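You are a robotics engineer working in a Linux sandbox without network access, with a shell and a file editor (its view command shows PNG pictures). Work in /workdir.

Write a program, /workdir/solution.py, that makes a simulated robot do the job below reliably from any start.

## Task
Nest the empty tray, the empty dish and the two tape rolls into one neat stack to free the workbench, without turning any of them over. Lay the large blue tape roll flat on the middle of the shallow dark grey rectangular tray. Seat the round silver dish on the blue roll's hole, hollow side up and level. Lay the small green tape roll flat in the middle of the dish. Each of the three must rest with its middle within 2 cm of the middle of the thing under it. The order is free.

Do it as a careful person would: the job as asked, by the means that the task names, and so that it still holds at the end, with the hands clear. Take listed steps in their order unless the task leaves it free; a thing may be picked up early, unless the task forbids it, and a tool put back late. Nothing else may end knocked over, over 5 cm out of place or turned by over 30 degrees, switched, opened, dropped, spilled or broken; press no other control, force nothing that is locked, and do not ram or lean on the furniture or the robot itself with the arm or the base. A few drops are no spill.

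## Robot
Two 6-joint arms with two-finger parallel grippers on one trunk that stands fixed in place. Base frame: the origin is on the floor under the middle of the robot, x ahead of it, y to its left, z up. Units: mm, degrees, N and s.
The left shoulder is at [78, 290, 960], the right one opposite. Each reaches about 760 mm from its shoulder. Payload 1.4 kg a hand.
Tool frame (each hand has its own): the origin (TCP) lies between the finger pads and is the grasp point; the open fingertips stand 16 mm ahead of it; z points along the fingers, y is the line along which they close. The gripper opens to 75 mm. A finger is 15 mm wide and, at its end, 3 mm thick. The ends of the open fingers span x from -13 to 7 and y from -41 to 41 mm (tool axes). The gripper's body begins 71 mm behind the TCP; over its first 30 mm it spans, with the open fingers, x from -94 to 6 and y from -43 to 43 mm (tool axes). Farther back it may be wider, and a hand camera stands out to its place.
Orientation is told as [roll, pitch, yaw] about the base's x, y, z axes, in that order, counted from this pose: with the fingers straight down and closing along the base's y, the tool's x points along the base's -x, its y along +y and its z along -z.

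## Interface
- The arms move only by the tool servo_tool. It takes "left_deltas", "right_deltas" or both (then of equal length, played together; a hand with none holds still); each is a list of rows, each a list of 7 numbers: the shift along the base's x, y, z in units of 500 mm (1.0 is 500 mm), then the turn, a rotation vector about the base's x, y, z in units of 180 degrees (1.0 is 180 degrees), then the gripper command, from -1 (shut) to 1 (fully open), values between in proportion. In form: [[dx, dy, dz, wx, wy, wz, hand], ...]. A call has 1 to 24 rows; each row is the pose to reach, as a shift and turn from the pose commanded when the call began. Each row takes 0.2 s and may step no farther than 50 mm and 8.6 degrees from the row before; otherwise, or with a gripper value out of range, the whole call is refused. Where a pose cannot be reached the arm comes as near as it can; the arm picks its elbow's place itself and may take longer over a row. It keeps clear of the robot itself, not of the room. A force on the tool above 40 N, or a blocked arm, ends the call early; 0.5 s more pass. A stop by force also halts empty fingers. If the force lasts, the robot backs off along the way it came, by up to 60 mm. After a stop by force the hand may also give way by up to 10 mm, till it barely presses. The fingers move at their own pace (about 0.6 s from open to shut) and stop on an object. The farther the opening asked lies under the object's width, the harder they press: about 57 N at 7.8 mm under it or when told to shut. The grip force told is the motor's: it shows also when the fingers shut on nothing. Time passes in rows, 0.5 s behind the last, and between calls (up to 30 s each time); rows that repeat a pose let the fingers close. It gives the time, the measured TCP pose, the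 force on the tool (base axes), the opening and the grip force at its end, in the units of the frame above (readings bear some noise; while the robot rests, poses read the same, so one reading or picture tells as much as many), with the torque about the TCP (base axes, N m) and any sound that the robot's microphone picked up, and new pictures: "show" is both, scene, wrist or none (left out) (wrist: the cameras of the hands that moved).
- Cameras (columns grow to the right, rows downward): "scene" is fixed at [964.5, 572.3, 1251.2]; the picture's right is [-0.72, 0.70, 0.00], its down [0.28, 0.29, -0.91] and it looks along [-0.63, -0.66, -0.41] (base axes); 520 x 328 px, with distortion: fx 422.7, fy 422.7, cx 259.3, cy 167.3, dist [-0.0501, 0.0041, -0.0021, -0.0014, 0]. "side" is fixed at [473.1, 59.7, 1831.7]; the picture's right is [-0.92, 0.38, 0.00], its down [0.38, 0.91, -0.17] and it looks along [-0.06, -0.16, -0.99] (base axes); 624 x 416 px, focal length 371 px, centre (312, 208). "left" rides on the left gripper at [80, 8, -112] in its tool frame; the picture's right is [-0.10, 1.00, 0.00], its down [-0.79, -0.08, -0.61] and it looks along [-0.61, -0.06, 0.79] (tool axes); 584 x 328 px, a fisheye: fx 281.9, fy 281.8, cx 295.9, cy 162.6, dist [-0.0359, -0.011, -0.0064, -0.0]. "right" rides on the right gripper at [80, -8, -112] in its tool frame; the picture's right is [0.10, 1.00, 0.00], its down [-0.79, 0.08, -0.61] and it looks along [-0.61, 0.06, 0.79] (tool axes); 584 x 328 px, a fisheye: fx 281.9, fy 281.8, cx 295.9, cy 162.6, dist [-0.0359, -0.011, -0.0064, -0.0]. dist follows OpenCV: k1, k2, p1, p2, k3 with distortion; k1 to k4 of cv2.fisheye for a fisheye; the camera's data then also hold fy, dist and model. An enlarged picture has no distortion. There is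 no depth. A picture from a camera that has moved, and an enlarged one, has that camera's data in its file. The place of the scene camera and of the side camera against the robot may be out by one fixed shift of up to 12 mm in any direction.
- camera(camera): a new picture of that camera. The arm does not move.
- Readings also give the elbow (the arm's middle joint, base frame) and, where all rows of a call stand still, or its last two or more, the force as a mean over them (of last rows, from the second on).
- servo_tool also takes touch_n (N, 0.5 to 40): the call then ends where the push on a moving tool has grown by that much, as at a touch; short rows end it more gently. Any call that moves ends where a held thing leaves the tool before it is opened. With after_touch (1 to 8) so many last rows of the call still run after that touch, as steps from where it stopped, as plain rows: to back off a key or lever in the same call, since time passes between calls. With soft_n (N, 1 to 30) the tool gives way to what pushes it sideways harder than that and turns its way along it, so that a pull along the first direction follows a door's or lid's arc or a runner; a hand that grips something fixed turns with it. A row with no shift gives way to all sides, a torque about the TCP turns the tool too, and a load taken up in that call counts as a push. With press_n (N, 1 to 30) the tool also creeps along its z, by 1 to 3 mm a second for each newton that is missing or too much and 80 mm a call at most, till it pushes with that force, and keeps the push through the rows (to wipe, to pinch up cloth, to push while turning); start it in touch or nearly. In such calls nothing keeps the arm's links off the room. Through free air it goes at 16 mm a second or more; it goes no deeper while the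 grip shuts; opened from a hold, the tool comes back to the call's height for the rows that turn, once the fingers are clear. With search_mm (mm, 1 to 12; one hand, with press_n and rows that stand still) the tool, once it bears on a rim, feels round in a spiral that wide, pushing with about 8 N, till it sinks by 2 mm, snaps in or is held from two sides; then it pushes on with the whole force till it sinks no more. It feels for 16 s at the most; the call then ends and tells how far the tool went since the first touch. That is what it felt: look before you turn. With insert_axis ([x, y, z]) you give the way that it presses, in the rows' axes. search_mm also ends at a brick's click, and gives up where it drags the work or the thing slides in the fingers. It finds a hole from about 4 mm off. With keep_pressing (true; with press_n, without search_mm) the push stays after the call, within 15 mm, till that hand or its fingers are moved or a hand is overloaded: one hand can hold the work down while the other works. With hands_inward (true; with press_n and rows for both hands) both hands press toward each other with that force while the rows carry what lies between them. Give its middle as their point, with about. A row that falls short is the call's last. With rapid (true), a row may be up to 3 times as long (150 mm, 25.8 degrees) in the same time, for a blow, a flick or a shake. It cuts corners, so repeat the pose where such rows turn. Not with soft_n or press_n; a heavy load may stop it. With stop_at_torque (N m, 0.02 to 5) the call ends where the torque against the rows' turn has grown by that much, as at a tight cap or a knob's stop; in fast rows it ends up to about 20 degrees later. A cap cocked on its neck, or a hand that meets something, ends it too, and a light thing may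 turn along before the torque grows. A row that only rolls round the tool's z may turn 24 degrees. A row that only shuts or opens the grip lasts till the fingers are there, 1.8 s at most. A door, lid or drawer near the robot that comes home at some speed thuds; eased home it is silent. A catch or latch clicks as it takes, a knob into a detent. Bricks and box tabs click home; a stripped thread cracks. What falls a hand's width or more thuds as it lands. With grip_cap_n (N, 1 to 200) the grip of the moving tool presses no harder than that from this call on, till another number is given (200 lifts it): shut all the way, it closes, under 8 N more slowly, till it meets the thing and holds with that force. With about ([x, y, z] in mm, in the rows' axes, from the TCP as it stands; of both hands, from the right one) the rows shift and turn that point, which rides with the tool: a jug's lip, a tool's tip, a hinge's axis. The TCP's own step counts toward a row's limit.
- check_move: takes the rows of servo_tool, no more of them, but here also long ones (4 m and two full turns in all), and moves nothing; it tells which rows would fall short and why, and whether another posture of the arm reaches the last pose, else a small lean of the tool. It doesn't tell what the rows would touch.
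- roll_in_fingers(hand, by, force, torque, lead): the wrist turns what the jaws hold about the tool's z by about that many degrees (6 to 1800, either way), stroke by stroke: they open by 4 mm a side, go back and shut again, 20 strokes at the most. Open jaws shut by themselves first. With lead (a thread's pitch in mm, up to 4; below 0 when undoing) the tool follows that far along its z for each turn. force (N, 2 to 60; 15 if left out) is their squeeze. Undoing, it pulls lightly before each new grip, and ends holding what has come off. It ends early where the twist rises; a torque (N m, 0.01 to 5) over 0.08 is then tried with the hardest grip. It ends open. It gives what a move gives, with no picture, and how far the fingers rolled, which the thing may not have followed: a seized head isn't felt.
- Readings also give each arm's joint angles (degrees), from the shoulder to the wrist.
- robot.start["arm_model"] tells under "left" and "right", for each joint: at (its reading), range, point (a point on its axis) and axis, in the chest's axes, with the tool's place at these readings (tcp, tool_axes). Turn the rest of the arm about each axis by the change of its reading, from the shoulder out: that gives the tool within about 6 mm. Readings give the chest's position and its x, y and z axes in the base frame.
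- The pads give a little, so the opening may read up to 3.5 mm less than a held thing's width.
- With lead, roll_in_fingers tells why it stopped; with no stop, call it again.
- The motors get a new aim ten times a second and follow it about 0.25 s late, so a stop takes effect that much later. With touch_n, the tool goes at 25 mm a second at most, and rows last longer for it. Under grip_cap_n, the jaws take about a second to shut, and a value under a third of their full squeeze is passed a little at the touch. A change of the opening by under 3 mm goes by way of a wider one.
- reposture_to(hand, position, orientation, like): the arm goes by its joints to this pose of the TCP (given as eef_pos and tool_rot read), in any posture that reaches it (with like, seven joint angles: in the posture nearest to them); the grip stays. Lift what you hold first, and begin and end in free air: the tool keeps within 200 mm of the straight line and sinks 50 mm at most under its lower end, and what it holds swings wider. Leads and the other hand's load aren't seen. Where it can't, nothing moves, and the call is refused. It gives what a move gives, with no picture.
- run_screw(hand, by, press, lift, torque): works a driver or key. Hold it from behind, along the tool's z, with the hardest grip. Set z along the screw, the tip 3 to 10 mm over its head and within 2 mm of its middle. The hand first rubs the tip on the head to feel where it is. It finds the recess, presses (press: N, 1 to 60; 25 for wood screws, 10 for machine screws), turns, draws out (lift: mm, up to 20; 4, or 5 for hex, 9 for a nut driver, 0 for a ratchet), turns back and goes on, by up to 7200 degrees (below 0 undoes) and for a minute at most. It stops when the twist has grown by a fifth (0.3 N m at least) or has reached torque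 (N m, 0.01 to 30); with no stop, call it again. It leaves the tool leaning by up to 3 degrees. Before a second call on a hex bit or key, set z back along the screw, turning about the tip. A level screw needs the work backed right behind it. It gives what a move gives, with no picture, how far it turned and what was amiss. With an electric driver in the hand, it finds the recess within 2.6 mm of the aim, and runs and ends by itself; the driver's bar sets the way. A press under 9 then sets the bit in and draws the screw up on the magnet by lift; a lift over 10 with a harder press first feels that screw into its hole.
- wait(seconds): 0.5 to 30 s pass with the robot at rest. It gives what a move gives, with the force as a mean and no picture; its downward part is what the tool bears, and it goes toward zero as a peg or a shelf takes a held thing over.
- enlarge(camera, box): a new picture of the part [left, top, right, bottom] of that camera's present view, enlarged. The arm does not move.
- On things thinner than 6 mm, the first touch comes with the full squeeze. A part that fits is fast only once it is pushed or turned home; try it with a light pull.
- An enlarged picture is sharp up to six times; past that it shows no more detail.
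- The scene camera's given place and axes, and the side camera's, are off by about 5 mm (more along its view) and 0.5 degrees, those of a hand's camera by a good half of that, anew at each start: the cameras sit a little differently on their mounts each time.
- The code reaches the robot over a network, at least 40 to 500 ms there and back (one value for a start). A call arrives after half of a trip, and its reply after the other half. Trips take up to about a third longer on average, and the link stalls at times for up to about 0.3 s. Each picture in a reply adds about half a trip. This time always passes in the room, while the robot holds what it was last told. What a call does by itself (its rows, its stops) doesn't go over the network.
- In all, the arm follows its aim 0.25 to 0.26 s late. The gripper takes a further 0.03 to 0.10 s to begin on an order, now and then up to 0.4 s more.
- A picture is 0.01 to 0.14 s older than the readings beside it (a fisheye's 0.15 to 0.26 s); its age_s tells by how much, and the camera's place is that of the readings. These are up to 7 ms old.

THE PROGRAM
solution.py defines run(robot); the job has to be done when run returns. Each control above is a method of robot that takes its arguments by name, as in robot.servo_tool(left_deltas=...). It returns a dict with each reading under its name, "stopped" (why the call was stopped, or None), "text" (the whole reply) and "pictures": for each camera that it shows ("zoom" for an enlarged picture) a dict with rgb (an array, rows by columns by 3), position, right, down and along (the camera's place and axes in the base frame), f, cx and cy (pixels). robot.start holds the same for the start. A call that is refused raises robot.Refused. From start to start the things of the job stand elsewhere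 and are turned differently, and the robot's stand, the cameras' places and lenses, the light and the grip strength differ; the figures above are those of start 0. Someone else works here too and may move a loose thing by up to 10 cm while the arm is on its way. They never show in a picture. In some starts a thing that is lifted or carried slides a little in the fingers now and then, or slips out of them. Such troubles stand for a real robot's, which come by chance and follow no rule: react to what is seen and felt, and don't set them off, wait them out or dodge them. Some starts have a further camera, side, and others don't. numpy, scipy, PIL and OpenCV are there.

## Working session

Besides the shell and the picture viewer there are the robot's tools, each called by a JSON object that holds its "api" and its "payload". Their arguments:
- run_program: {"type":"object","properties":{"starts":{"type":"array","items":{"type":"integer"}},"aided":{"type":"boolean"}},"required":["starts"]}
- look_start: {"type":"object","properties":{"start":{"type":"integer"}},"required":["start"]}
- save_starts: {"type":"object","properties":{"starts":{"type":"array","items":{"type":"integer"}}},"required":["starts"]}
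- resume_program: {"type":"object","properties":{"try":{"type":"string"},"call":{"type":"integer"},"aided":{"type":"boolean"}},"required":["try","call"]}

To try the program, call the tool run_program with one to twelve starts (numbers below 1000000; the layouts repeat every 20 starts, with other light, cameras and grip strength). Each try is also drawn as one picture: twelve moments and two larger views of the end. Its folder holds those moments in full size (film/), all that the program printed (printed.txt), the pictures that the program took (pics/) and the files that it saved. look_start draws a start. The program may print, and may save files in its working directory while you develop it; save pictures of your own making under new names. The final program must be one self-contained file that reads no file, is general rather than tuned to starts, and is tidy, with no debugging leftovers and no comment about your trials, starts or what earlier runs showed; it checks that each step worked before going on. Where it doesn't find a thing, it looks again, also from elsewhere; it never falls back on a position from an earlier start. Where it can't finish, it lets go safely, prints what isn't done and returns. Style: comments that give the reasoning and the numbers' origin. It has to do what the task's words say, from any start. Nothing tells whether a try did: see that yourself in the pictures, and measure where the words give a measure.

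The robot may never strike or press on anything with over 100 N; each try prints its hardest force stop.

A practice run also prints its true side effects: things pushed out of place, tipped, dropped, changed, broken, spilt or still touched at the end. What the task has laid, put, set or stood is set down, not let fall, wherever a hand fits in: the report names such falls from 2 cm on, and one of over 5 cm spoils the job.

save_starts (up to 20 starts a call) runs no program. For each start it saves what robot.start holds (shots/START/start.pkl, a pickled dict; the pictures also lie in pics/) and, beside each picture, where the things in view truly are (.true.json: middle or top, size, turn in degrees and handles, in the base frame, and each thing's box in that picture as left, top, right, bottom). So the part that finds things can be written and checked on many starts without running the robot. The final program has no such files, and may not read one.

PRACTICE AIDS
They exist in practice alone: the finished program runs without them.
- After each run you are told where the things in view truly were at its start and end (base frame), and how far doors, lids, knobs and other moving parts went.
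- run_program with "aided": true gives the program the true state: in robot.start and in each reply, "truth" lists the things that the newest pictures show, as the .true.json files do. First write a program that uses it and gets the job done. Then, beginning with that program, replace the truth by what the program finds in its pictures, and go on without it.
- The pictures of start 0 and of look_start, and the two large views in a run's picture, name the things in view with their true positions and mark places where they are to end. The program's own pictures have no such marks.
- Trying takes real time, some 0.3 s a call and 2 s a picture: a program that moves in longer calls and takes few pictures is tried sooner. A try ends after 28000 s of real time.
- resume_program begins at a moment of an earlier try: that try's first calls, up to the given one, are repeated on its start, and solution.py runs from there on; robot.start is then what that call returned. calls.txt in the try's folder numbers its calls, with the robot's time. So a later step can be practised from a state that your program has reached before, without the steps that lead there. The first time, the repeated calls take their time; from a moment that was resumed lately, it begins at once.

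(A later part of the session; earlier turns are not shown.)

```bash
cd /workdir; wc -l dev/main.py; sed -n 1,520p dev/main.py
```

```text
1194 dev/main.py
"""Nests a tray, a blue tape roll, a dish and a green tape roll into one stack.

The arms' readings are several degrees off, and the blue roll has only 4 mm to spare in the
tray. So the fixed cameras only tell where to go; every grip and every set-down is aimed with
the hand's camera, by fitting the things' known outlines to the picture. After each step the
stack is measured, and the lowest layer that is not right is done next (or again).
Units: mm and degrees, in the base frame.
"""
import itertools
from dataclasses import dataclass

import cv2
import numpy as np
from scipy.spatial.transform import Rotation

BENCH = 780.0  # height of the bench top; the close looks make up for 2 cm either way
CLEAR = 30.0  # height kept over things on the way: the arm may be 20 mm lower than it is sent
UP = np.array([0.0, 0.0, 1.0])
DOWN = np.diag([-1.0, 1.0, -1.0])  # the tool's axes at roll = pitch = yaw = 0


# ---------------------------------------------------------------- geometry

def turn(vector):
    return Rotation.from_rotvec(vector, degrees=True).as_matrix()


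def turn_of(matrix):
    return Rotation.from_matrix(matrix).as_rotvec(degrees=True)


def norm(v):
    return np.linalg.norm(v, axis=-1)


def unit(v):
    return v / np.maximum(norm(v), 1e-9)[..., None]


def ramp(x, zero, one):
    return np.clip((x - zero) / (one - zero), 0, 1)


def box(xs, ys, zs):
    return np.array(list(itertools.product(xs, ys, zs)), float)


def swing(a, b):
    """The shortest turn (as a vector) that takes direction a to direction b."""
    axis = np.cross(a, b)
    return unit(axis) * np.degrees(np.arctan2(norm(axis), a @ b))


class Pose:
    """A frame: origin p, axes in the columns of R. A thing's origin is the middle of its foot."""

    def __init__(self, p=(0, 0, 0), R=np.eye(3)):
        self.p, self.R = np.array(p, float), np.array(R, float)

    def __matmul__(self, other):
        if isinstance(other, Pose):
            return Pose(self @ other.p, self.R @ other.R)
        return np.asarray(other) @ self.R.T + self.p

    def __sub__(self, other):
        """The shift and the turn that lead here from other."""
        return np.r_[self.p - other.p, turn_of(self.R @ other.R.T)]

    def __add__(self, change):
        return self.moved(change[:3], change[3:])

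    def inv(self):
        return Pose(-self.p @ self.R, self.R.T)

    def moved(self, shift=(0, 0, 0), by=(0, 0, 0)):
        return Pose(self.p + shift, turn(by) @ self.R)

    @property
    def tilt(self):
        return norm(swing(self.R[:, 2], UP))


# ---------------------------------------------------------------- the things and the hand
# The sizes were measured in enlarged pictures. In a thing's own frame:
#   edges(eye)  lists the edges seen from eye as (points, tangents, outward directions); the
#               thing's colour lies on the inner side of each;
#   outside     is the distance from the outline seen from above, negative inside;
#   gap         is the distance of points from the thing's walls.

def line(a, b, out, count):
    points = np.linspace(a, b, count)
    return points, 0 * points + unit(b - a), 0 * points + out


@dataclass
class Grip:
    """Where the fingers take a round thing."""
    radius: float  # from the thing's axis to the point between the fingers, at its top
    lean: float  # of the gripped wall
    depth: float  # of the fingertips under the top, which leaves them 4 to 6 mm off the floor
    width: float  # of what is gripped
    opening: float  # on the way in
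    release: float  # on the way out, where there is less room


class Round:
    yaws = (0,)
    _angles = np.radians(np.arange(0, 360, 5))
    out = np.c_[np.cos(_angles), np.sin(_angles), 0 * _angles]

    def circle(self, radius, z, where=slice(None), sign=1):
        out = self.out[where]
        return radius * out + z * UP, np.cross(UP, out), sign * out

    def outside(self, x, y):
        return np.hypot(x, y) - self.radius

    def corners(self):
        return np.r_[self.radius * self.out + self.height * UP, self.foot * self.out]


class Roll(Round):
    def __init__(self, name, colour, radius, core, height, weight, grip):
        self.name, self.colour, self.weight, self.grip = name, colour, weight, grip
        self.radius = self.foot = radius
        self.core = core  # outer radius of the cardboard core, which is 3 mm thick
        self.height = self.seat = height  # seat: the height at which it bears the next thing

    def edges(self, eye):
        near = self.out @ eye > self.radius
        found = [self.circle(self.radius, 0, near), self.circle(self.radius, self.height, near)]
        # Seen nearly edge on, the top is too thin for its colour to show, except at the sides.
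        wide = abs(np.cross(self.out, unit(eye))[:, 2]) + 5 * (eye[2] - self.height) / norm(eye) > 1.1
        found += [self.circle(self.radius, self.height, ~near & wide),
                  self.circle(self.core, self.height, wide, sign=-1)]
        if near.sum() > 12:  # the two upright lines where the wall turns away
            aside = np.degrees(np.arccos(self.radius / norm(eye[:2])))
            for angle in (-aside, aside):
                out = turn(angle * UP) @ unit(eye * [1, 1, 0])
                found.append(line(self.radius * out + 2 * UP, self.radius * out + (self.height - 2) * UP, out, 8))
        return found

    def gap(self, x, y, z):
        r = np.hypot(x, y)
        return np.maximum(np.maximum(r - self.radius, self.core - 3 - r), z - self.height)


class Dish(Round):
    name, colour = "dish", "silver"
    radius, foot, height, seat, core, weight = 62.0, 47.5, 26.0, 6.0, 0.0, 1.6
    grip = Grip(radius=61, lean=31, depth=17, width=2, opening=22, release=20)

    def edges(self, eye):
        floor = self.foot * self.out + self.seat * UP
        at_rim = floor + (eye - floor) * (self.height - self.seat) / max(eye[2] - self.seat, 1)
        return [self.circle(self.radius, self.height),
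                self.circle(self.foot, self.seat, norm(at_rim[:, :2]) < self.radius - 5)]

    def gap(self, x, y, z):
        lean = np.radians(self.grip.lean)
        across = (np.hypot(x, y) - self.grip.radius) * np.cos(lean) - (z - self.height) * np.sin(lean)
        return np.maximum(abs(across) - 1, z - self.height)


class Tray:
    name, colour = "tray", "dark"
    half = np.array([63.9, 75.9])
    radius, height, seat, core = 99.0, 16.0, 6.0, 0.0
    yaws = range(0, 180, 6)
    rounding = 4.5  # of its corners

    def edges(self, eye):
        """Its silhouette: the foot of the near walls, the rim of the far ones, corners between."""
        middles, out = [], []
        for k in range(4):
            normals = Round.out[1:18:4] @ turn(90 * k * UP).T
            corner = np.r_[np.sign(normals[0, :2]) * (self.half - self.rounding), 0]
            side = Round.out[18 * k]
            middles += [*np.linspace(2 * (corner @ side) * side - corner, corner, 16), *[corner] * 5]
            out += [*[side] * 16, *normals]
        out = np.array(out)
        points = middles + self.rounding * out
        near = ((eye - points) * out).sum(1) > 0
        points += np.where(near[:, None], UP - out, (self.height - 0.3) * UP)  # the foot is bevelled
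        found = [(points, np.cross(UP, out), out)]
        for i in np.flatnonzero(near != np.roll(near, 1)):
            aside = unit(np.cross(UP, eye - middles[i]))
            aside *= np.sign(aside @ out[i])
            foot = middles[i] + self.rounding * aside
            found.append(line(foot + 3 * UP, foot + (self.height - 3) * UP, aside, 8))
        return found

    def outside(self, x, y):
        return np.maximum(abs(x) - self.half[0], abs(y) - self.half[1])

    def corners(self):
        return box(*np.outer(self.half, (-1, 1)), (0, self.height))

    def gap(self, x, y, z):
        return np.maximum(abs(self.outside(x, y) + 1.5) - 2, z - self.height)


TRAY, DISH = Tray(), Dish()
# The blue roll is wider than the jaws and is taken by its wall; the green one fits between them.
BLUE = Roll("blue roll", "blue", 56.0, 41.0, 25.0, 1.0,
            Grip(radius=47, lean=0, depth=20, width=18, opening=40, release=28))
GREEN = Roll("green roll", "green", 31.0, 20.4, 19.0, 0.2,
             Grip(radius=0, lean=0, depth=15, width=62, opening=75, release=72))
STACK = (TRAY, BLUE, DISH, GREEN)
UNDER = dict(zip(STACK[1:], STACK))


class Hand:
    """The gripper's shape in the tool frame, measured in the hand cameras' pictures."""
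    colour = "dark"
    # Per fully open finger: inner edge, outer edge at the tip, outer edge farther up, end.
    _lines = np.array([
        [-14.8, -39.8, 14.0, -46.3, -41.6, -20.6], [4.4, -42.3, 13.1, 4.4, -44.5, 0.9],
        [5.6, -46.1, -12.4, 6.2, -56.3, -38.4], [3.4, -39.4, 19.2, 3.4, -40.2, 19.2],
        [-13.6, 38.2, 12.7, -44.0, 39.9, -20.7], [2.2, 43.1, 13.2, 1.9, 45.6, 1.2],
        [1.3, 49.7, -11.4, 1.4, 60.6, -37.4], [3.3, 39.0, 19.3, 3.3, 39.8, 19.3]]).reshape(8, 2, 3)
    # A finger is a wedge: 10 mm wide and 3 mm thick at its end, wider towards -x farther up.
    face = np.array([(x, 0, z) for z in (16, 12, 8, 4, 0, -5, -12, -20, -30, -42)
                     for x in np.linspace(5, -5 - 0.8 * (16 - z), 4)])
    back = face + np.interp(face[:, 2], (-42, -12, 0, 16), (24, 11, 7, 3.5))[:, None] * [0, 1, 0]
    body = np.r_[box((6, -44, -94), (-60, 0, 60), (-62,)), box((-15, -110), (-50, 50), (-140,))]
    camera = box((64, 80, 96), (-24, 0, 24), (-96, -112, -128))

    def edges(self, eye):
        return [line(a, b, np.sign(((0, -a[1], 0), (0, a[1], 0), (0, a[1], 0), UP)[i % 4]),
                     6 if i % 4 == 3 else 12) for i, (a, b) in enumerate(self._lines)]

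    def fingers(self, opening):
        one = np.r_[self.face, self.back] + [0, opening / 2, 0]
        return one, one * [1, -1, 1]

    def points(self, opening):
        return np.concatenate([*self.fingers(opening), self.body, self.camera])


HAND = Hand()


# ---------------------------------------------------------------- seeing

@dataclass
class Fit:
    poses: dict  # by thing
    support: float  # share of the visible outline that lies on an edge in the picture
    seen: float  # share of the outline that is visible
    spread: np.ndarray  # covariance of the shift and turn
    surprise: float  # how far height and lean are from the guess, in standard deviations

    @property
    def merit(self):
        """Above 0.75 for a true fit that is half in view; wrong ones stay under 0.6."""
        return self.support * min(1.0, 0.6 + self.seen) - 0.006 * self.surprise ** 2


def best_of(fits):
    return max((fit for fit in fits if fit), key=lambda fit: fit.merit, default=None)


def doubt(across, height, lean, heading):
    """The covariance of a pose that may be off by so much."""
    return np.diag(np.square([across, across, height, lean, lean, heading], dtype=float))


def carried(poses, thing, pose):
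    """The poses, moved as one so that thing comes to pose."""
    move = pose @ poses[thing].inv()
    return {t: move @ p for t, p in poses.items()}


def sample(image, uv):
    uv = uv.astype(np.float32)
    return cv2.remap(image, uv[..., 0], uv[..., 1], cv2.INTER_LINEAR)


class View:
    """One picture and the camera that took it."""

    def __init__(self, picture, camera=None):
        self.picture = picture
        axes = np.array([picture[k] for k in ("right", "down", "along")]).T
        self.camera = camera or Pose(picture["position"], axes)
        self.cover = {}  # poses of things that may hide others
        self.fisheye = picture.get("model") == "fisheye"
        rgb = cv2.GaussianBlur(np.asarray(picture["rgb"], np.float32), (0, 0), 0.7) + 4
        self.free = np.zeros(rgb.shape[:2], np.float32)  # 1 where the picture may show a thing
        self.free[2:-2, 2:-2] = 1
        if self.fisheye:  # its picture is a disc with black corners
            v, u = np.indices(self.free.shape)
            self.free[np.hypot(u - picture["cx"], v - picture["cy"]) > 0.48 * rgb.shape[1]] = 0
        # Colours are taken relative to the bench's wood, which cancels light and colour cast.
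        self.rgb = rgb / self.wood(rgb)
        r, g, b = np.log(self.rgb).transpose(2, 0, 1)
        # b - r is 0 for wood, 0.2 to 0.5 for anything grey and 0.6 to 1.3 for the blue tape.
        blue = ramp(b - r, 0.45, 0.65) * ramp(b - g, 0.2, 0.35)
        green = ramp(g - (r + b) / 2, 0.08, 0.2)
        plain = ramp(b - r, 0.8, 0.55) * (1 - green)
        grey, light = ramp(b - r, 0.06, 0.18), self.rgb[..., 1]
        self.colours = {
            "blue": blue, "green": green,
            "dark": plain * np.maximum(grey * ramp(light, 0.95, 0.75), ramp(light, 0.5, 0.35)),
            "silver": plain * grey * ramp(light, 0.2, 0.4)}

    def wood(self, rgb):
        """The commonest bright colour on the bench in front of the robot."""
        grid = np.mgrid[330:750:6, -450:450:6, BENCH:BENCH + 1][..., 0].transpose(1, 2, 0)
        uv = self.project(grid)
        pixels = sample(rgb, uv)[sample(self.free, uv) > 0.99]
        if len(pixels) < 50:
            pixels = rgb.reshape(-1, 3)
        return np.median(pixels[pixels[:, 0] >= 0.7 * np.percentile(pixels[:, 0], 90)], axis=0)

    def project(self, points):
        pic = self.picture
        local = (points - self.camera.p) @ self.camera.R
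        x, y = (local[..., i] / np.maximum(local[..., 2], 1e-3) for i in (0, 1))
        k, r2 = pic.get("dist"), x * x + y * y + 1e-12
        if self.fisheye:
            a = np.minimum(np.arctan(np.sqrt(r2)), 1.3)
            scale = a * (1 + sum(c * a ** (2 * i + 2) for i, c in enumerate(k))) / np.sqrt(r2)
            x, y = x * scale, y * scale
        elif k is not None:
            r2 = np.minimum(r2, 2.0)  # the polynomial folds back far outside the picture
            scale = 1 + k[0] * r2 + k[1] * r2 ** 2 + k[4] * r2 ** 3
            x, y = (x * scale + 2 * k[2] * x * y + k[3] * (r2 + 2 * x * x),
                    y * scale + 2 * k[3] * x * y + k[2] * (r2 + 2 * y * y))
        uv = np.stack([pic["cx"] + pic["f"] * x, pic["cy"] + pic.get("fy", pic["f"]) * y], -1)
        return np.clip(uv, -5000, 5000)

    def hide(self, corners, margin=3):
        """Leaves out of later searches what lies behind the convex body with these corners."""
        if len(corners) < 20:  # a fisheye bends the lines between corners
            corners = (corners[:, None] + corners[None]).reshape(-1, 3) / 2
        hull = cv2.convexHull(self.project(corners).round().astype(np.int32))
        cv2.fillConvexPoly(self.free, hull, 0)
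        cv2.polylines(self.free, [hull], True, 0, 2 * margin)

    def candidates(self, thing, guess, within, count=3):
        """Likely poses within so many mm of guess, in its plane.

        The picture is redrawn as seen from above, at the height of the thing's top. There the
        top has its true shape, and a template scores colour inside, other colour round it and
        edges along it.
        """
        cell = 3.0 if within > 60 else 2.0
        n = int((thing.radius + 12) / cell)
        m = n + int(within / cell)
        x, y = np.meshgrid(*[np.arange(-m, m + 1) * cell] * 2)
        top, foot = (self.project(guess @ np.dstack([x, y, 0 * x + z])) for z in (thing.height, 0))
        free = (sample(self.free, top) > 0.99).astype(np.float32)
        colour = sample(self.colours[thing.colour], top) * free
        # A side wall shows beside the top, but not at the same place at both heights.
        beside = np.minimum(colour, sample(self.colours[thing.colour], foot))
        flat = cv2.GaussianBlur(sample(self.rgb, top), (0, 0), 0.7)
        dy, dx = np.gradient(flat, axis=(0, 1))
        edge = ((dx + 1j * dy) ** 2).sum(-1)  # squared, so that either sign of a step counts
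        edge *= cv2.erode(free, np.ones((3, 3))) / (abs(edge) + 0.004)

        def match(image, kernel):
            return cv2.filter2D(image.astype(np.float32), -1, kernel.astype(np.float32))

        small = (slice(m - n, m + n + 1),) * 2
        scores = []
        for yaw in thing.yaws:
            at = (x[small] + 1j * y[small]) * np.exp(-1j * np.radians(yaw))
            d = thing.outside(at.real, at.imag)
            ny, nx = np.gradient(d, cell)
            inner, outer, rim = (k / k.sum() for k in (
                (d < -1) & (abs(at) >= thing.core), (d > 2) & (d < 12) | (abs(at) < thing.core - 3),
                abs(d) < cell))
            normal = rim * (nx + 1j * ny) ** 2
            scores.append(match(colour, inner) / np.maximum(match(free, inner), 0.5)
                          - 0.7 * match(beside, outer) / np.maximum(match(free, outer), 0.1)
                          + (match(edge.real, normal.real) + match(edge.imag, normal.imag))
                          / np.maximum(match(free, rim), 0.5))
        scores = np.array(scores) * (np.hypot(x, y) <= within)
        least = max(0.45, 0.7 * scores.max())
        for _ in range(count):
            k, i, j = np.unravel_index(scores.argmax(), scores.shape)
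            if scores[k, i, j] < least:
                return
            yield guess @ Pose([x[i, j], y[i, j], 0], turn(thing.yaws[k] * UP))
            scores[:, np.hypot(x - x[i, j], y - y[i, j]) < 4 * cell + within / 20] = 0

    def outline(self, thing, poses, reach):
        """For each point of the outline: the strength of the picture's edges along its normal."""
        pose, eye = poses[thing], self.camera.p
        points, along, out = map(np.concatenate, zip(*thing.edges(pose.inv() @ eye)))
        points, along, out = pose @ points, along @ pose.R.T, out @ pose.R.T
        uv = self.project(points)
        tangent = unit(self.project(points + along) - uv)
        normal = tangent[:, ::-1] * [1, -1]
        normal *= np.sign(((self.project(points + out) - uv) * normal).sum(1))[:, None]
        steps = np.arange(-reach - 2, reach + 2.1, 0.5)
        across = uv[:, None] + steps[:, None] * normal[:, None]
        rgb, colour = (sum(sample(image, across + s * tangent[:, None]) for s in (-1, 0, 1)) / 3
                       for image in (self.rgb, self.colours[thing.colour]))
        free = sample(self.free, across) > 0.99
        step = norm(rgb[:, 5:-3] - rgb[:, 3:-5]) / (0.3 + rgb[:, 4:-4, 1])
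        gate = ramp(colour[:, :-8] - 0.6 * colour[:, 8:], 0.0, 0.7) * free[:, :-8] * free[:, 8:]
        # Only peaks count; a parabola through three samples places them between the samples.
        a, b, c = step[:, :-2], step[:, 1:-1], step[:, 2:]
        strength = (b > a) * (b >= c) * gate[:, 1:-1] * ramp(b, 0.015, 0.06) * np.sqrt(b)
        offset = steps[5:-5] + 0.25 * np.clip((c - a) / np.maximum(2 * b - a - c, 1e-6), -1, 1)
        seen = free[:, len(steps) // 2 - 4] & free[:, len(steps) // 2 + 4]
        rays = points + np.arange(1, min(norm(eye - pose.p) - 20, 220), 3)[:, None, None] * unit(eye - points)
        for other, at in (self.cover | poses).items():
            if other is not thing and norm(at.p - pose.p) < 260:
                x, y, z = (at.inv() @ rays).T
                floor = (other is DISH) & (np.hypot(x, y) < DISH.foot) & (z < DISH.seat - 2)
                seen &= ~((z > -1) & (floor | (other.gap(x, y, z) < 1.2))).any(1)
        return seen, points[seen], normal[seen], strength[seen], offset[seen]

    def fit(self, guess, covariance, start=None):
        """Moves the things in guess as one, until their outlines lie on the picture's edges."""
        poses, first, prior = start or guess, next(iter(guess)), np.linalg.inv(covariance)
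        px_per_mm = self.picture["f"] / norm(guess[first].p - self.camera.p)
        for reach in np.geomspace(np.clip(7 * px_per_mm, 4, 12), 2.5, 7):
            seen, points, normal, strength, offset = map(np.concatenate, zip(
                *(self.outline(thing, poses, round(2 * reach) / 2) for thing in poses)))
            if len(points) < 15:
                return None
            best = (strength * np.exp(-(offset / reach) ** 2)).argmax(1)
            rows = np.arange(len(points))
            miss, found = offset[rows, best], strength[rows, best] > 0.05
            pose, uv = poses[first], self.project(points)
            slope = np.array([((self.project((pose + d) @ pose.inv() @ points) - uv) * normal).sum(1)
                              for d in 0.1 * np.eye(6)]).T * 10
            back, change = guess[first] - pose, np.zeros(6)
            for _ in range(4):
                # Neighbouring points err alike, so each counts as good to 1.5 px only.
                weight = found / (1 + ((miss - slope @ change) / (0.4 * reach)) ** 2) ** 2 / 1.5 ** 2
                spread = np.linalg.inv(slope.T * weight @ slope + prior)
                change = spread @ (slope.T @ (weight * miss) + prior @ back)
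            poses = carried(poses, first, pose + change)
        on_edge = found & (abs(miss - slope @ change) < np.clip(0.8 * px_per_mm, 0.8, 1.5))
        off = (change - back)[2:5]
        return Fit(poses, on_edge.mean(), seen.mean(), spread, np.sqrt(off @ prior[2:5, 2:5] @ off))

    def find(self, guess, within, covariance):
        """The best fit of the things in guess, wherever one of them shows within so many mm."""
        return best_of(self.fit(carried(guess, thing, pose), covariance)
                       for thing in guess for pose in self.candidates(thing, guess[thing], within))


# ---------------------------------------------------------------- moving

def angles(R):
    """A tool's orientation as lean (two numbers) and heading. A load stays level while only
    the heading changes, and a heading never wraps within the wrist's range."""
    *_, z, w = Rotation.from_matrix(R @ DOWN).as_quat(canonical=True)
    heading = 2 * np.degrees(np.arctan2(z, w))
    return np.r_[turn_of(turn(-heading * UP) @ R @ DOWN)[:2], heading]


def between(a, b, step, angle=7):
    """Tool poses from a (left out) to b, at most step mm and angle degrees apart."""
    first, last = angles(a.R), angles(b.R)
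    count = int(max(norm(b.p - a.p) / step, norm(last - first) / angle)) + 1
    return [Pose(p, turn(w * UP) @ turn(w * [1, 1, 0]) @ DOWN)
            for p, w in zip(np.linspace(a.p, b.p, count + 1), np.linspace(first, last, count + 1))][1:]


class Setback(Exception):
    """A step did not work; the job looks again and goes on from what it finds."""


class Arm:
    """One arm. Its methods take true poses, as far as the last look has told the truth."""
    # Degrees by which each joint stays behind its command, fitted to its readings after moves
    # either way: by friction, by more friction per m of reach, and per N m of load.
    FRICTION = np.array([0.16, 0.1, 0, 0.33, 0.33, 0.26, 0.2])
    PER_REACH = np.array([0, 1.1, 0, 0.1, 0, 0, 0])
    PER_LOAD = np.array([0, 0.65, 0, 0.55, 5.5, 5.5, 5])

    def __init__(self, robot, side):
        self.robot, self.side = robot, side
        start = robot.start
        self.model = {key: np.array(value, float) for key, value in start["arm_model"][side].items()}
        self.base = self.model["point"][0] * [1, 1, 0] + start["chest position"]
        self.note(start)
        self.aim = self.reading  # the commanded pose
        self.sag = 0 * self.FRICTION  # what the joints lag by besides friction
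        self.error = np.zeros(6)  # from reading to truth
        self.spread = doubt(0, 10, 4, 0)  # how well its height and lean were known
        self.measured = self.reading  # at this reading
        self.opening = 75.0
        self.held = self.grip = None  # a thing and its pose in the tool frame
        self.parked = False
        self.picture = start["pictures"][side]
        self.mount = self.reading.inv() @ View(self.picture).camera
        self.mount_support = 0.5
        self.calibrate()

    def note(self, reply):
        rpy = Rotation.from_euler("xyz", reply[self.side + "_tool_rot"], degrees=True)
        self.reading = Pose(reply[self.side + "_eef_pos"], rpy.as_matrix() @ DOWN)
        self.joints = np.array(reply[self.side + "_joint angles"])
        self.width = reply[self.side + "_width"]

    def calibrate(self):
        """The camera sits up to 7 mm off on its mount; the open fingers in its picture tell how."""
        if self.mount_support < 0.95 and self.width > 74.5:
            fit = View(self.picture, self.mount).fit({HAND: Pose()}, doubt(4, 4, 0.3, 0.3))
            if fit and fit.support > self.mount_support:
                self.mount, self.mount_support = fit.poses[HAND].inv() @ self.mount, fit.support

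    @property
    def tool(self):
        return self.reading + self.error

    def as_read(self, pose):
        return pose + -self.error

    def doubt(self, across, heading):
        """How far off a level thing may appear. The readings' error changes with the posture,
```

```bash
cd /workdir; sed -n 520,860p dev/main.py
```

```text
        """How far off a level thing may appear. The readings' error changes with the posture,
        by about 6 mm and 2 degrees on a way of 300 mm."""
        change = self.reading - self.measured
        way = 25 + min(norm(change[:3]) + 3 * norm(change[3:]), 300)
        return self.spread + doubt(across, 0.02 * way, 0.006 * way, heading)

    def correct(self, fix, spread):
        """Takes note that the truth lies at fix from what was believed."""
        self.error, self.measured = fix @ self.tool - self.reading, self.reading
        self.spread = np.pad(spread[2:5, 2:5], (2, 1))

    def outward(self, point):
        return unit((point - self.base) * [1, 1, 0])

    def strain(self, pose):
        """0 for an easy pose, 1 at the end of the reach or of a joint's range.

        The link lengths are those of arm_model: shoulder 20 mm off the base axis, upper arm
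        264, forearm 252 (cranked by 13.8 degrees), wrist 74, and the TCP 166 ahead and 44 aside.
        """
        pose = self.as_read(pose)
        x, _, z = pose.R.T
        wrist = pose.p - 166.3 * z - 44 * x - self.base
        out = unit(wrist * [1, 1, 0])
        aside = np.array([-out[1], out[0], 0])
        pitch = np.arctan2(z @ out, -z[2])
        ahead, above = wrist @ out - 74 * np.sin(pitch) - 20, wrist[2] + 74 * np.cos(pitch)
        span = np.hypot(ahead, above)
        bend = np.arccos(np.clip((span ** 2 + 252.2 ** 2 - 264 ** 2) / (2 * 252.2 * span), -1, 1))
        wrist_pitch = 90 - 13.8 + np.degrees(np.arctan2(above, ahead) - bend - pitch)
        wrist_yaw = np.degrees(np.arcsin(np.clip(z @ aside, -1, 1)))
        wrist_roll = np.degrees(np.arccos(np.clip(-x @ (out * np.cos(pitch) + UP * np.sin(pitch)), -1, 1)))
        return max(0, (span - 450) / 63, (230 - ahead) / 90, (abs(wrist_pitch) - 65) / 20,
                   (abs(wrist_yaw) - 55) / 28, (wrist_roll - 85) / 29)

    def within_reach(self, pose, most=0.97):
        """The pose, drawn in towards the shoulder as far as need be."""
        for back in range(0, 150):
            near = pose.moved(-back * self.outward(pose.p))
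            if self.strain(near) <= most:
                return near
        return pose

    def jacobian(self, joints):
        """The tool's shift and turn per degree of each joint, and its inverse, which is damped
        for the stretched arm."""
        link, axes, points = Pose(), [], []
        for axis, point, angle in zip(self.model["axis"], self.model["point"], joints - self.model["at"]):
            axes.append(link.R @ axis)
            points.append(link @ point)
            link = link @ Pose(point, turn(angle * axis)) @ Pose(-point)
        J = np.c_[np.radians(np.cross(axes, link @ self.model["tcp"] - points)), axes].T
        return J, np.linalg.solve(J.T @ J + 0.02 * np.eye(len(joints)), J.T)

    def send(self, aims, show="none"):
        """Commands these poses, one a row."""
        while aims:
            part, aims = aims[:24], aims[24:]
            rows = [[*(aim - self.aim) / np.repeat((500, 180), 3), self.opening / 37.5 - 1] for aim in part]
            reply = self.robot.servo_tool(**{self.side + "_deltas": np.array(rows).tolist()}, show=show)
            self.note(reply)
            self.aim = self.reading if reply["stopped"] or "out of reach" in reply["text"] else part[-1]
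            if reply["stopped"]:
                raise Setback(reply["stopped"])
        return reply

    def follow(self, poses, step=40):
        """Goes through these poses. Each joint is led by its friction, the way it is to turn."""
        path = [self.reading]
        for pose in poses:
            path += between(path[-1], self.as_read(pose), step)
        aims, joints = [self.aim], self.joints
        J, inverse = self.jacobian(joints)
        lag = inverse @ (self.aim - self.reading)
        rest = (self.aim - self.reading) - J @ lag
        for a, b in zip(path, path[1:]):
            way = inverse @ (b - a)
            lever = np.degrees(J[2]) / 1000
            lack = (self.sag + self.PER_LOAD * lever * (self.held.weight if self.held else 0)
                    + np.sign(way) * (self.FRICTION + self.PER_REACH * abs(lever)) - lag)
            # A missing lead is made up at once; one that has proved needful fades slowly.
            lag = lag + lack * (1 - np.exp(-abs(way) / np.where(lack * way > 0, 0.25, 2)))
            joints = joints + way
            J, inverse = self.jacobian(joints)
            aim = self.within_reach(b + (J @ lag + rest) + self.error, 1.03)  # else the call would end
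            aims += between(aims[-1], self.as_read(aim), 48, 8.4)
        before = self.joints
        self.send(aims[1:])
        turned = 1 - np.exp(-abs(self.joints - before))
        self.sag = self.sag + 0.3 * turned * np.clip(inverse @ (self.aim - self.reading) - lag, -0.6, 0.6)

    def settle(self, pose, tolerance):
        """Moves the command on by what is still missing."""
        for _ in range(4):
            if norm(self.tool.p - pose.p) <= tolerance:
                break
            self.follow([pose])
        if norm(self.tool.p - pose.p) > tolerance + 25:
            raise Setback(f"the {self.side} arm did not get where it was sent")

    def ease(self, goal, way, step=5):
        """Creeps to goal in the direction way and puts the drift right at each step. It gives
        up after three steps that gain nothing, when the soft arm presses with about 8 N."""
        left = [np.inf] * 3
        while True:
            left.append((goal.p - self.tool.p) @ way)
            if left[-1] < 1 or left[-4] - left[-1] < 1.5:
                return
            self.follow([goal.moved(-max(left[-1] - step, 0) * way)])

    def set_opening(self, opening):
        self.opening = opening
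        self.send([self.aim] * 4)

    def masked_view(self, tool, opening):
        view = View(self.picture, tool @ self.mount)
        for finger in HAND.fingers(opening):
            view.hide(tool @ np.r_[finger, finger[finger[:, 2] < -40] - 22 * UP], 4)
        view.hide(tool @ box((6, -60), (-64, 64), (-58, -100)), 4)
        return view

    def view(self):
        """A picture at rest. It is 0.26 s old at most, which the still row outlasts."""
        self.picture = self.send([self.aim], show="wrist")["pictures"][self.side]
        self.calibrate()
        return self.masked_view(self.tool, self.width)


# ---------------------------------------------------------------- planning

def grasp(thing, side, tilt):
    """The tool's pose in the thing's frame.

    The fingers lie flat on the gripped wall. Within that plane they may be tilted, which
    is what gives the arm its reach: about 480 mm upright, 680 mm at 50 degrees.
    """
    grip = thing.grip
    R = turn([0, -tilt, 0]) @ DOWN
    face = HAND.face @ R.T
    rise = -grip.depth - face[:, 2].min()
    middle = face[face[:, 2] + rise < 0, 0].mean()
    wall = Pose([0, side * grip.radius, thing.height], turn([-side * grip.lean, 0, 0]))
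    return wall @ Pose([-middle, 0, rise], R)


def way_out(tool):
    """Up within the plane of the fingers, so that they slide off a wall."""
    y = tool.R[:, 1]
    return unit(UP - (UP @ y) * y)


def drawn_out(tool, by):
    return tool.moved(by * way_out(tool))


def spun(pose, heading):
    return pose @ Pose(R=turn(heading * UP))


def without_spin(pose):
    return Pose(pose.p, turn(swing(UP, pose.R[:, 2])))


@dataclass
class Plan:
    cost: float
    arm: Arm
    grasp: Pose
    heading: float


# ---------------------------------------------------------------- the job

class Job:
    def __init__(self, robot):
        self.robot = robot
        self.arms = [Arm(robot, "left"), Arm(robot, "right")]
        self.fixed = [name for name in ("side", "scene") if name in robot.start["pictures"]]
        self.where = {}  # poses of the things that lie somewhere and have been found
        self.flat = set()  # those known to lie level, on the bench or on their seat
        self.last = {}  # where lost things were seen last
        self.unchecked = []  # things that need another look before the job goes on

    # ---- finding

    def scan(self, views, thing):
        """The thing's rough pose from the fixed cameras, or None."""
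        # Only the rolls have their colours; glare may take much of their outline.
        least = 0.15 if isinstance(thing, Roll) else 0.45
        fits = [(fit.merit + 0.3 * abs(view.camera.R[2, 2]), fit.poses[thing])  # from above is truer
                for view in views
                if (fit := view.find({thing: Pose([500, 0, BENCH])}, 550, doubt(20, 3, 0.5, 10)))
                and fit.support > least and fit.seen > 0.6 and self.reachable(fit.poses[thing].p)]
        return max(fits, key=lambda f: f[0], default=(0, None))[1]

    def reachable(self, point):
        return point[0] > 200 and min(norm((point - arm.base)[:2]) for arm in self.arms) < 790

    def lay(self, thing, pose, z):
        R = turn(swing(pose.R[:, 2], UP)) @ pose.R if thing is TRAY else np.eye(3)
        self.where[thing] = Pose([*pose.p[:2], z], R)
        self.flat.add(thing)

    def lose(self, thing):
        self.last[thing] = self.where.pop(thing)
        self.flat.discard(thing)

    def missing(self):
        return [thing for thing in STACK if thing not in self.where]

    def find_missing(self):
        """Looks where a thing was last, then where the fixed cameras show it, then all over."""
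        for thing in STACK:
            if thing in self.missing() and thing in self.last:
                self.survey(self.last.pop(thing).p)
        if self.missing():
            for arm in self.arms:
                self.park(arm)
            views = [View(self.robot.camera(camera=name)["pictures"][name]) for name in self.fixed]
            for thing in STACK:
                if thing in self.missing() and (pose := self.scan(views, thing)):
                    self.survey(pose.p)
        for y, x in itertools.product((330, 100, -100, -330), (400, 600)):
            if self.missing():
                self.survey(np.array([x, y, BENCH]))
        if self.missing():
            raise Setback("not found: " + ", ".join(thing.name for thing in self.missing()))

    def overlook(self, arm, point, height):
        """Takes the empty hand to where its camera looks steeply down on point."""
        point = np.array([*point[:2], BENCH])
        out = arm.outward(point)
        R = turn(np.degrees(np.arctan2(out[1], out[0])) * UP) @ turn([0, -12, 0]) @ DOWN
        back = min(0.55 * height - 65, norm((point - arm.base)[:2]) - 270)
        self.travel(arm, arm.within_reach(Pose(point - back * out + height * UP, R), 0.9), 75)

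    def survey(self, point):
        """Looks round point for the missing things, on the bench and on top of one another."""
        arm = self.nearest_arm(point)
        self.overlook(arm, point, 190)
        view, found = arm.view(), []
        view.cover = self.where
        for thing in STACK[::-1] * 2:  # twice, as each one found tells what it hides of the others
            if thing in self.missing():
                fit = best_of(self.locate(view, {thing: Pose([*point[:2], BENCH + z])}, 200,
                                          arm.doubt(20, 10) + doubt(0, 6, 2, 0), leaning=z == 0)
                              for z in (0, TRAY.seat + BLUE.seat)[:2 if thing in (DISH, GREEN) else 1])
                if fit and self.reachable(fit.poses[thing].p):
                    self.where.update(fit.poses)
                    found.append(thing)
        self.judge(found)

    def nearest_arm(self, point):
        """An arm that is out already is preferred to fetching the other."""
        return min(self.arms, key=lambda arm: norm(point - arm.base) + 130 * arm.parked)

    def locate(self, view, guess, within, covariance, leaning=False):
        """The fit of the things in guess to a hand camera's view, or None."""
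        fit = view.fit(guess, covariance)
        if not (fit and fit.merit > 0.85):
            fit = best_of([fit, view.find(guess, within, covariance + doubt(10, 0, 0, 5))])
        if leaning and TRAY not in guess and not (fit and fit.merit > 0.8):
            (thing, pose), = guess.items()
            fit = best_of([fit] + [view.find({thing: Pose(pose.p + 0.7 * lean * UP, turn(lean * axis))},
                                             within, covariance + doubt(10, 6, 6, 0))
                                   for lean, axis in itertools.product((12, 26), Round.out[::9])])
        return fit if fit and fit.merit > 0.62 else None

    def overlap(self, a, b):
        if a is TRAY:
            a, b = b, a
        x, y, _ = self.where[b].inv() @ self.where[a].p
        return b.outside(x, y) < a.radius - 2

    def pile(self, thing):
        """The thing and all that lie over or under it."""
        return [t for t in STACK if t in self.where and (t is thing or self.overlap(t, thing))]

    def look_at_load(self, arm, view):
        """Measures how the held thing sits in the fingers, as it may slide at any time."""
        thing = arm.held
        fit = view.fit({thing: arm.tool @ arm.grip}, doubt(2, 2, 2, 1))
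        if not (fit and fit.support > 0.85):  # it can only shift and swing between the pads
            fit = best_of([fit] + [view.fit({thing: arm.tool @ Pose([x, 0, 8 + z], turn([0, a, 0]))
                                             @ Pose(-8 * UP) @ arm.grip}, doubt(6, 6, 6, 1))
                                   for x, z, a in itertools.product((-7, 0, 7), (0, 7), range(-24, 25, 8))])
        if not (fit and fit.support > 0.6):
            raise Setback(f"the {thing.name} is not seen in the fingers")
        arm.grip = arm.tool.inv() @ fit.poses[thing]
        view.hide(fit.poses[thing] @ thing.corners())

    def look(self, arm, target, within):
        """Measures target's pile, which may have been moved by so many mm, with the hand's camera.

        What is known to lie level at a known height is fitted first, as one. It shows how far
        the arm's readings are off. Returns whether target is there.
        """
        view = arm.view()
        if arm.held:
            self.look_at_load(arm, view)
        view.cover = self.where
        pile = self.pile(target)
        level = {t: self.where[t] for t in pile if t in self.flat}
        if level:
            fit = self.locate(view, level, within, arm.doubt(within / 6, within / 12))
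            if not fit:
                return False
            first = next(iter(level))
            seen, known = fit.poses[first], level[first]
            R = turn(swing(seen.R[:, 2], UP))
            if first is TRAY:  # its heading shows the hand's, unless someone has moved it
                twist = (turn_of(known.R @ (R @ seen.R).T)[2] + 90) % 180 - 90
                if abs(twist + arm.error[5]) < 8 and norm(seen.p - known.p) < 40:
                    R = turn(twist * UP) @ R
            fix = Pose([*seen.p[:2], known.p[2]], R) @ Pose(-seen.p)
            arm.correct(fix, fit.spread)
            view.camera = fix @ view.camera
            self.where.update(carried({t: self.where[t] for t in pile}, first, fix @ seen))
        there = {}
        for thing in pile[::-1]:  # then each by itself, from the top down
            guess = {thing: self.where[thing]}
            if thing in self.flat:
                fit = view.fit(guess, doubt(3, 1, 0.5, 1))
                if fit and fit.seen < 0.35:  # too little of it shows to tell more
                    continue
                fit = self.locate(view, guess, 20, doubt(3, 1, 0.5, 1))
            else:
                fit = self.locate(view, guess, 30 if level else within,
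                                  arm.doubt(8, 1) + doubt(0, 4, 4, 0), leaning=True)
            there[thing] = bool(fit)
            if fit and thing in self.flat:
                self.lay(thing, fit.poses[thing], guess[thing].p[2])
            elif fit:
                self.where[thing] = without_spin(fit.poses[thing])
        return there.get(target, True)

    def judge(self, things):
        """Decides from their measured poses whether these things lie level, and on what."""
        for thing in sorted(things, key=lambda t: (t is not TRAY, self.where[t].p[2])):
            pose = self.where[thing]
            below = [t for t in self.pile(thing) if t is not thing and self.where[t].p[2] < pose.p[2] + 5]
```

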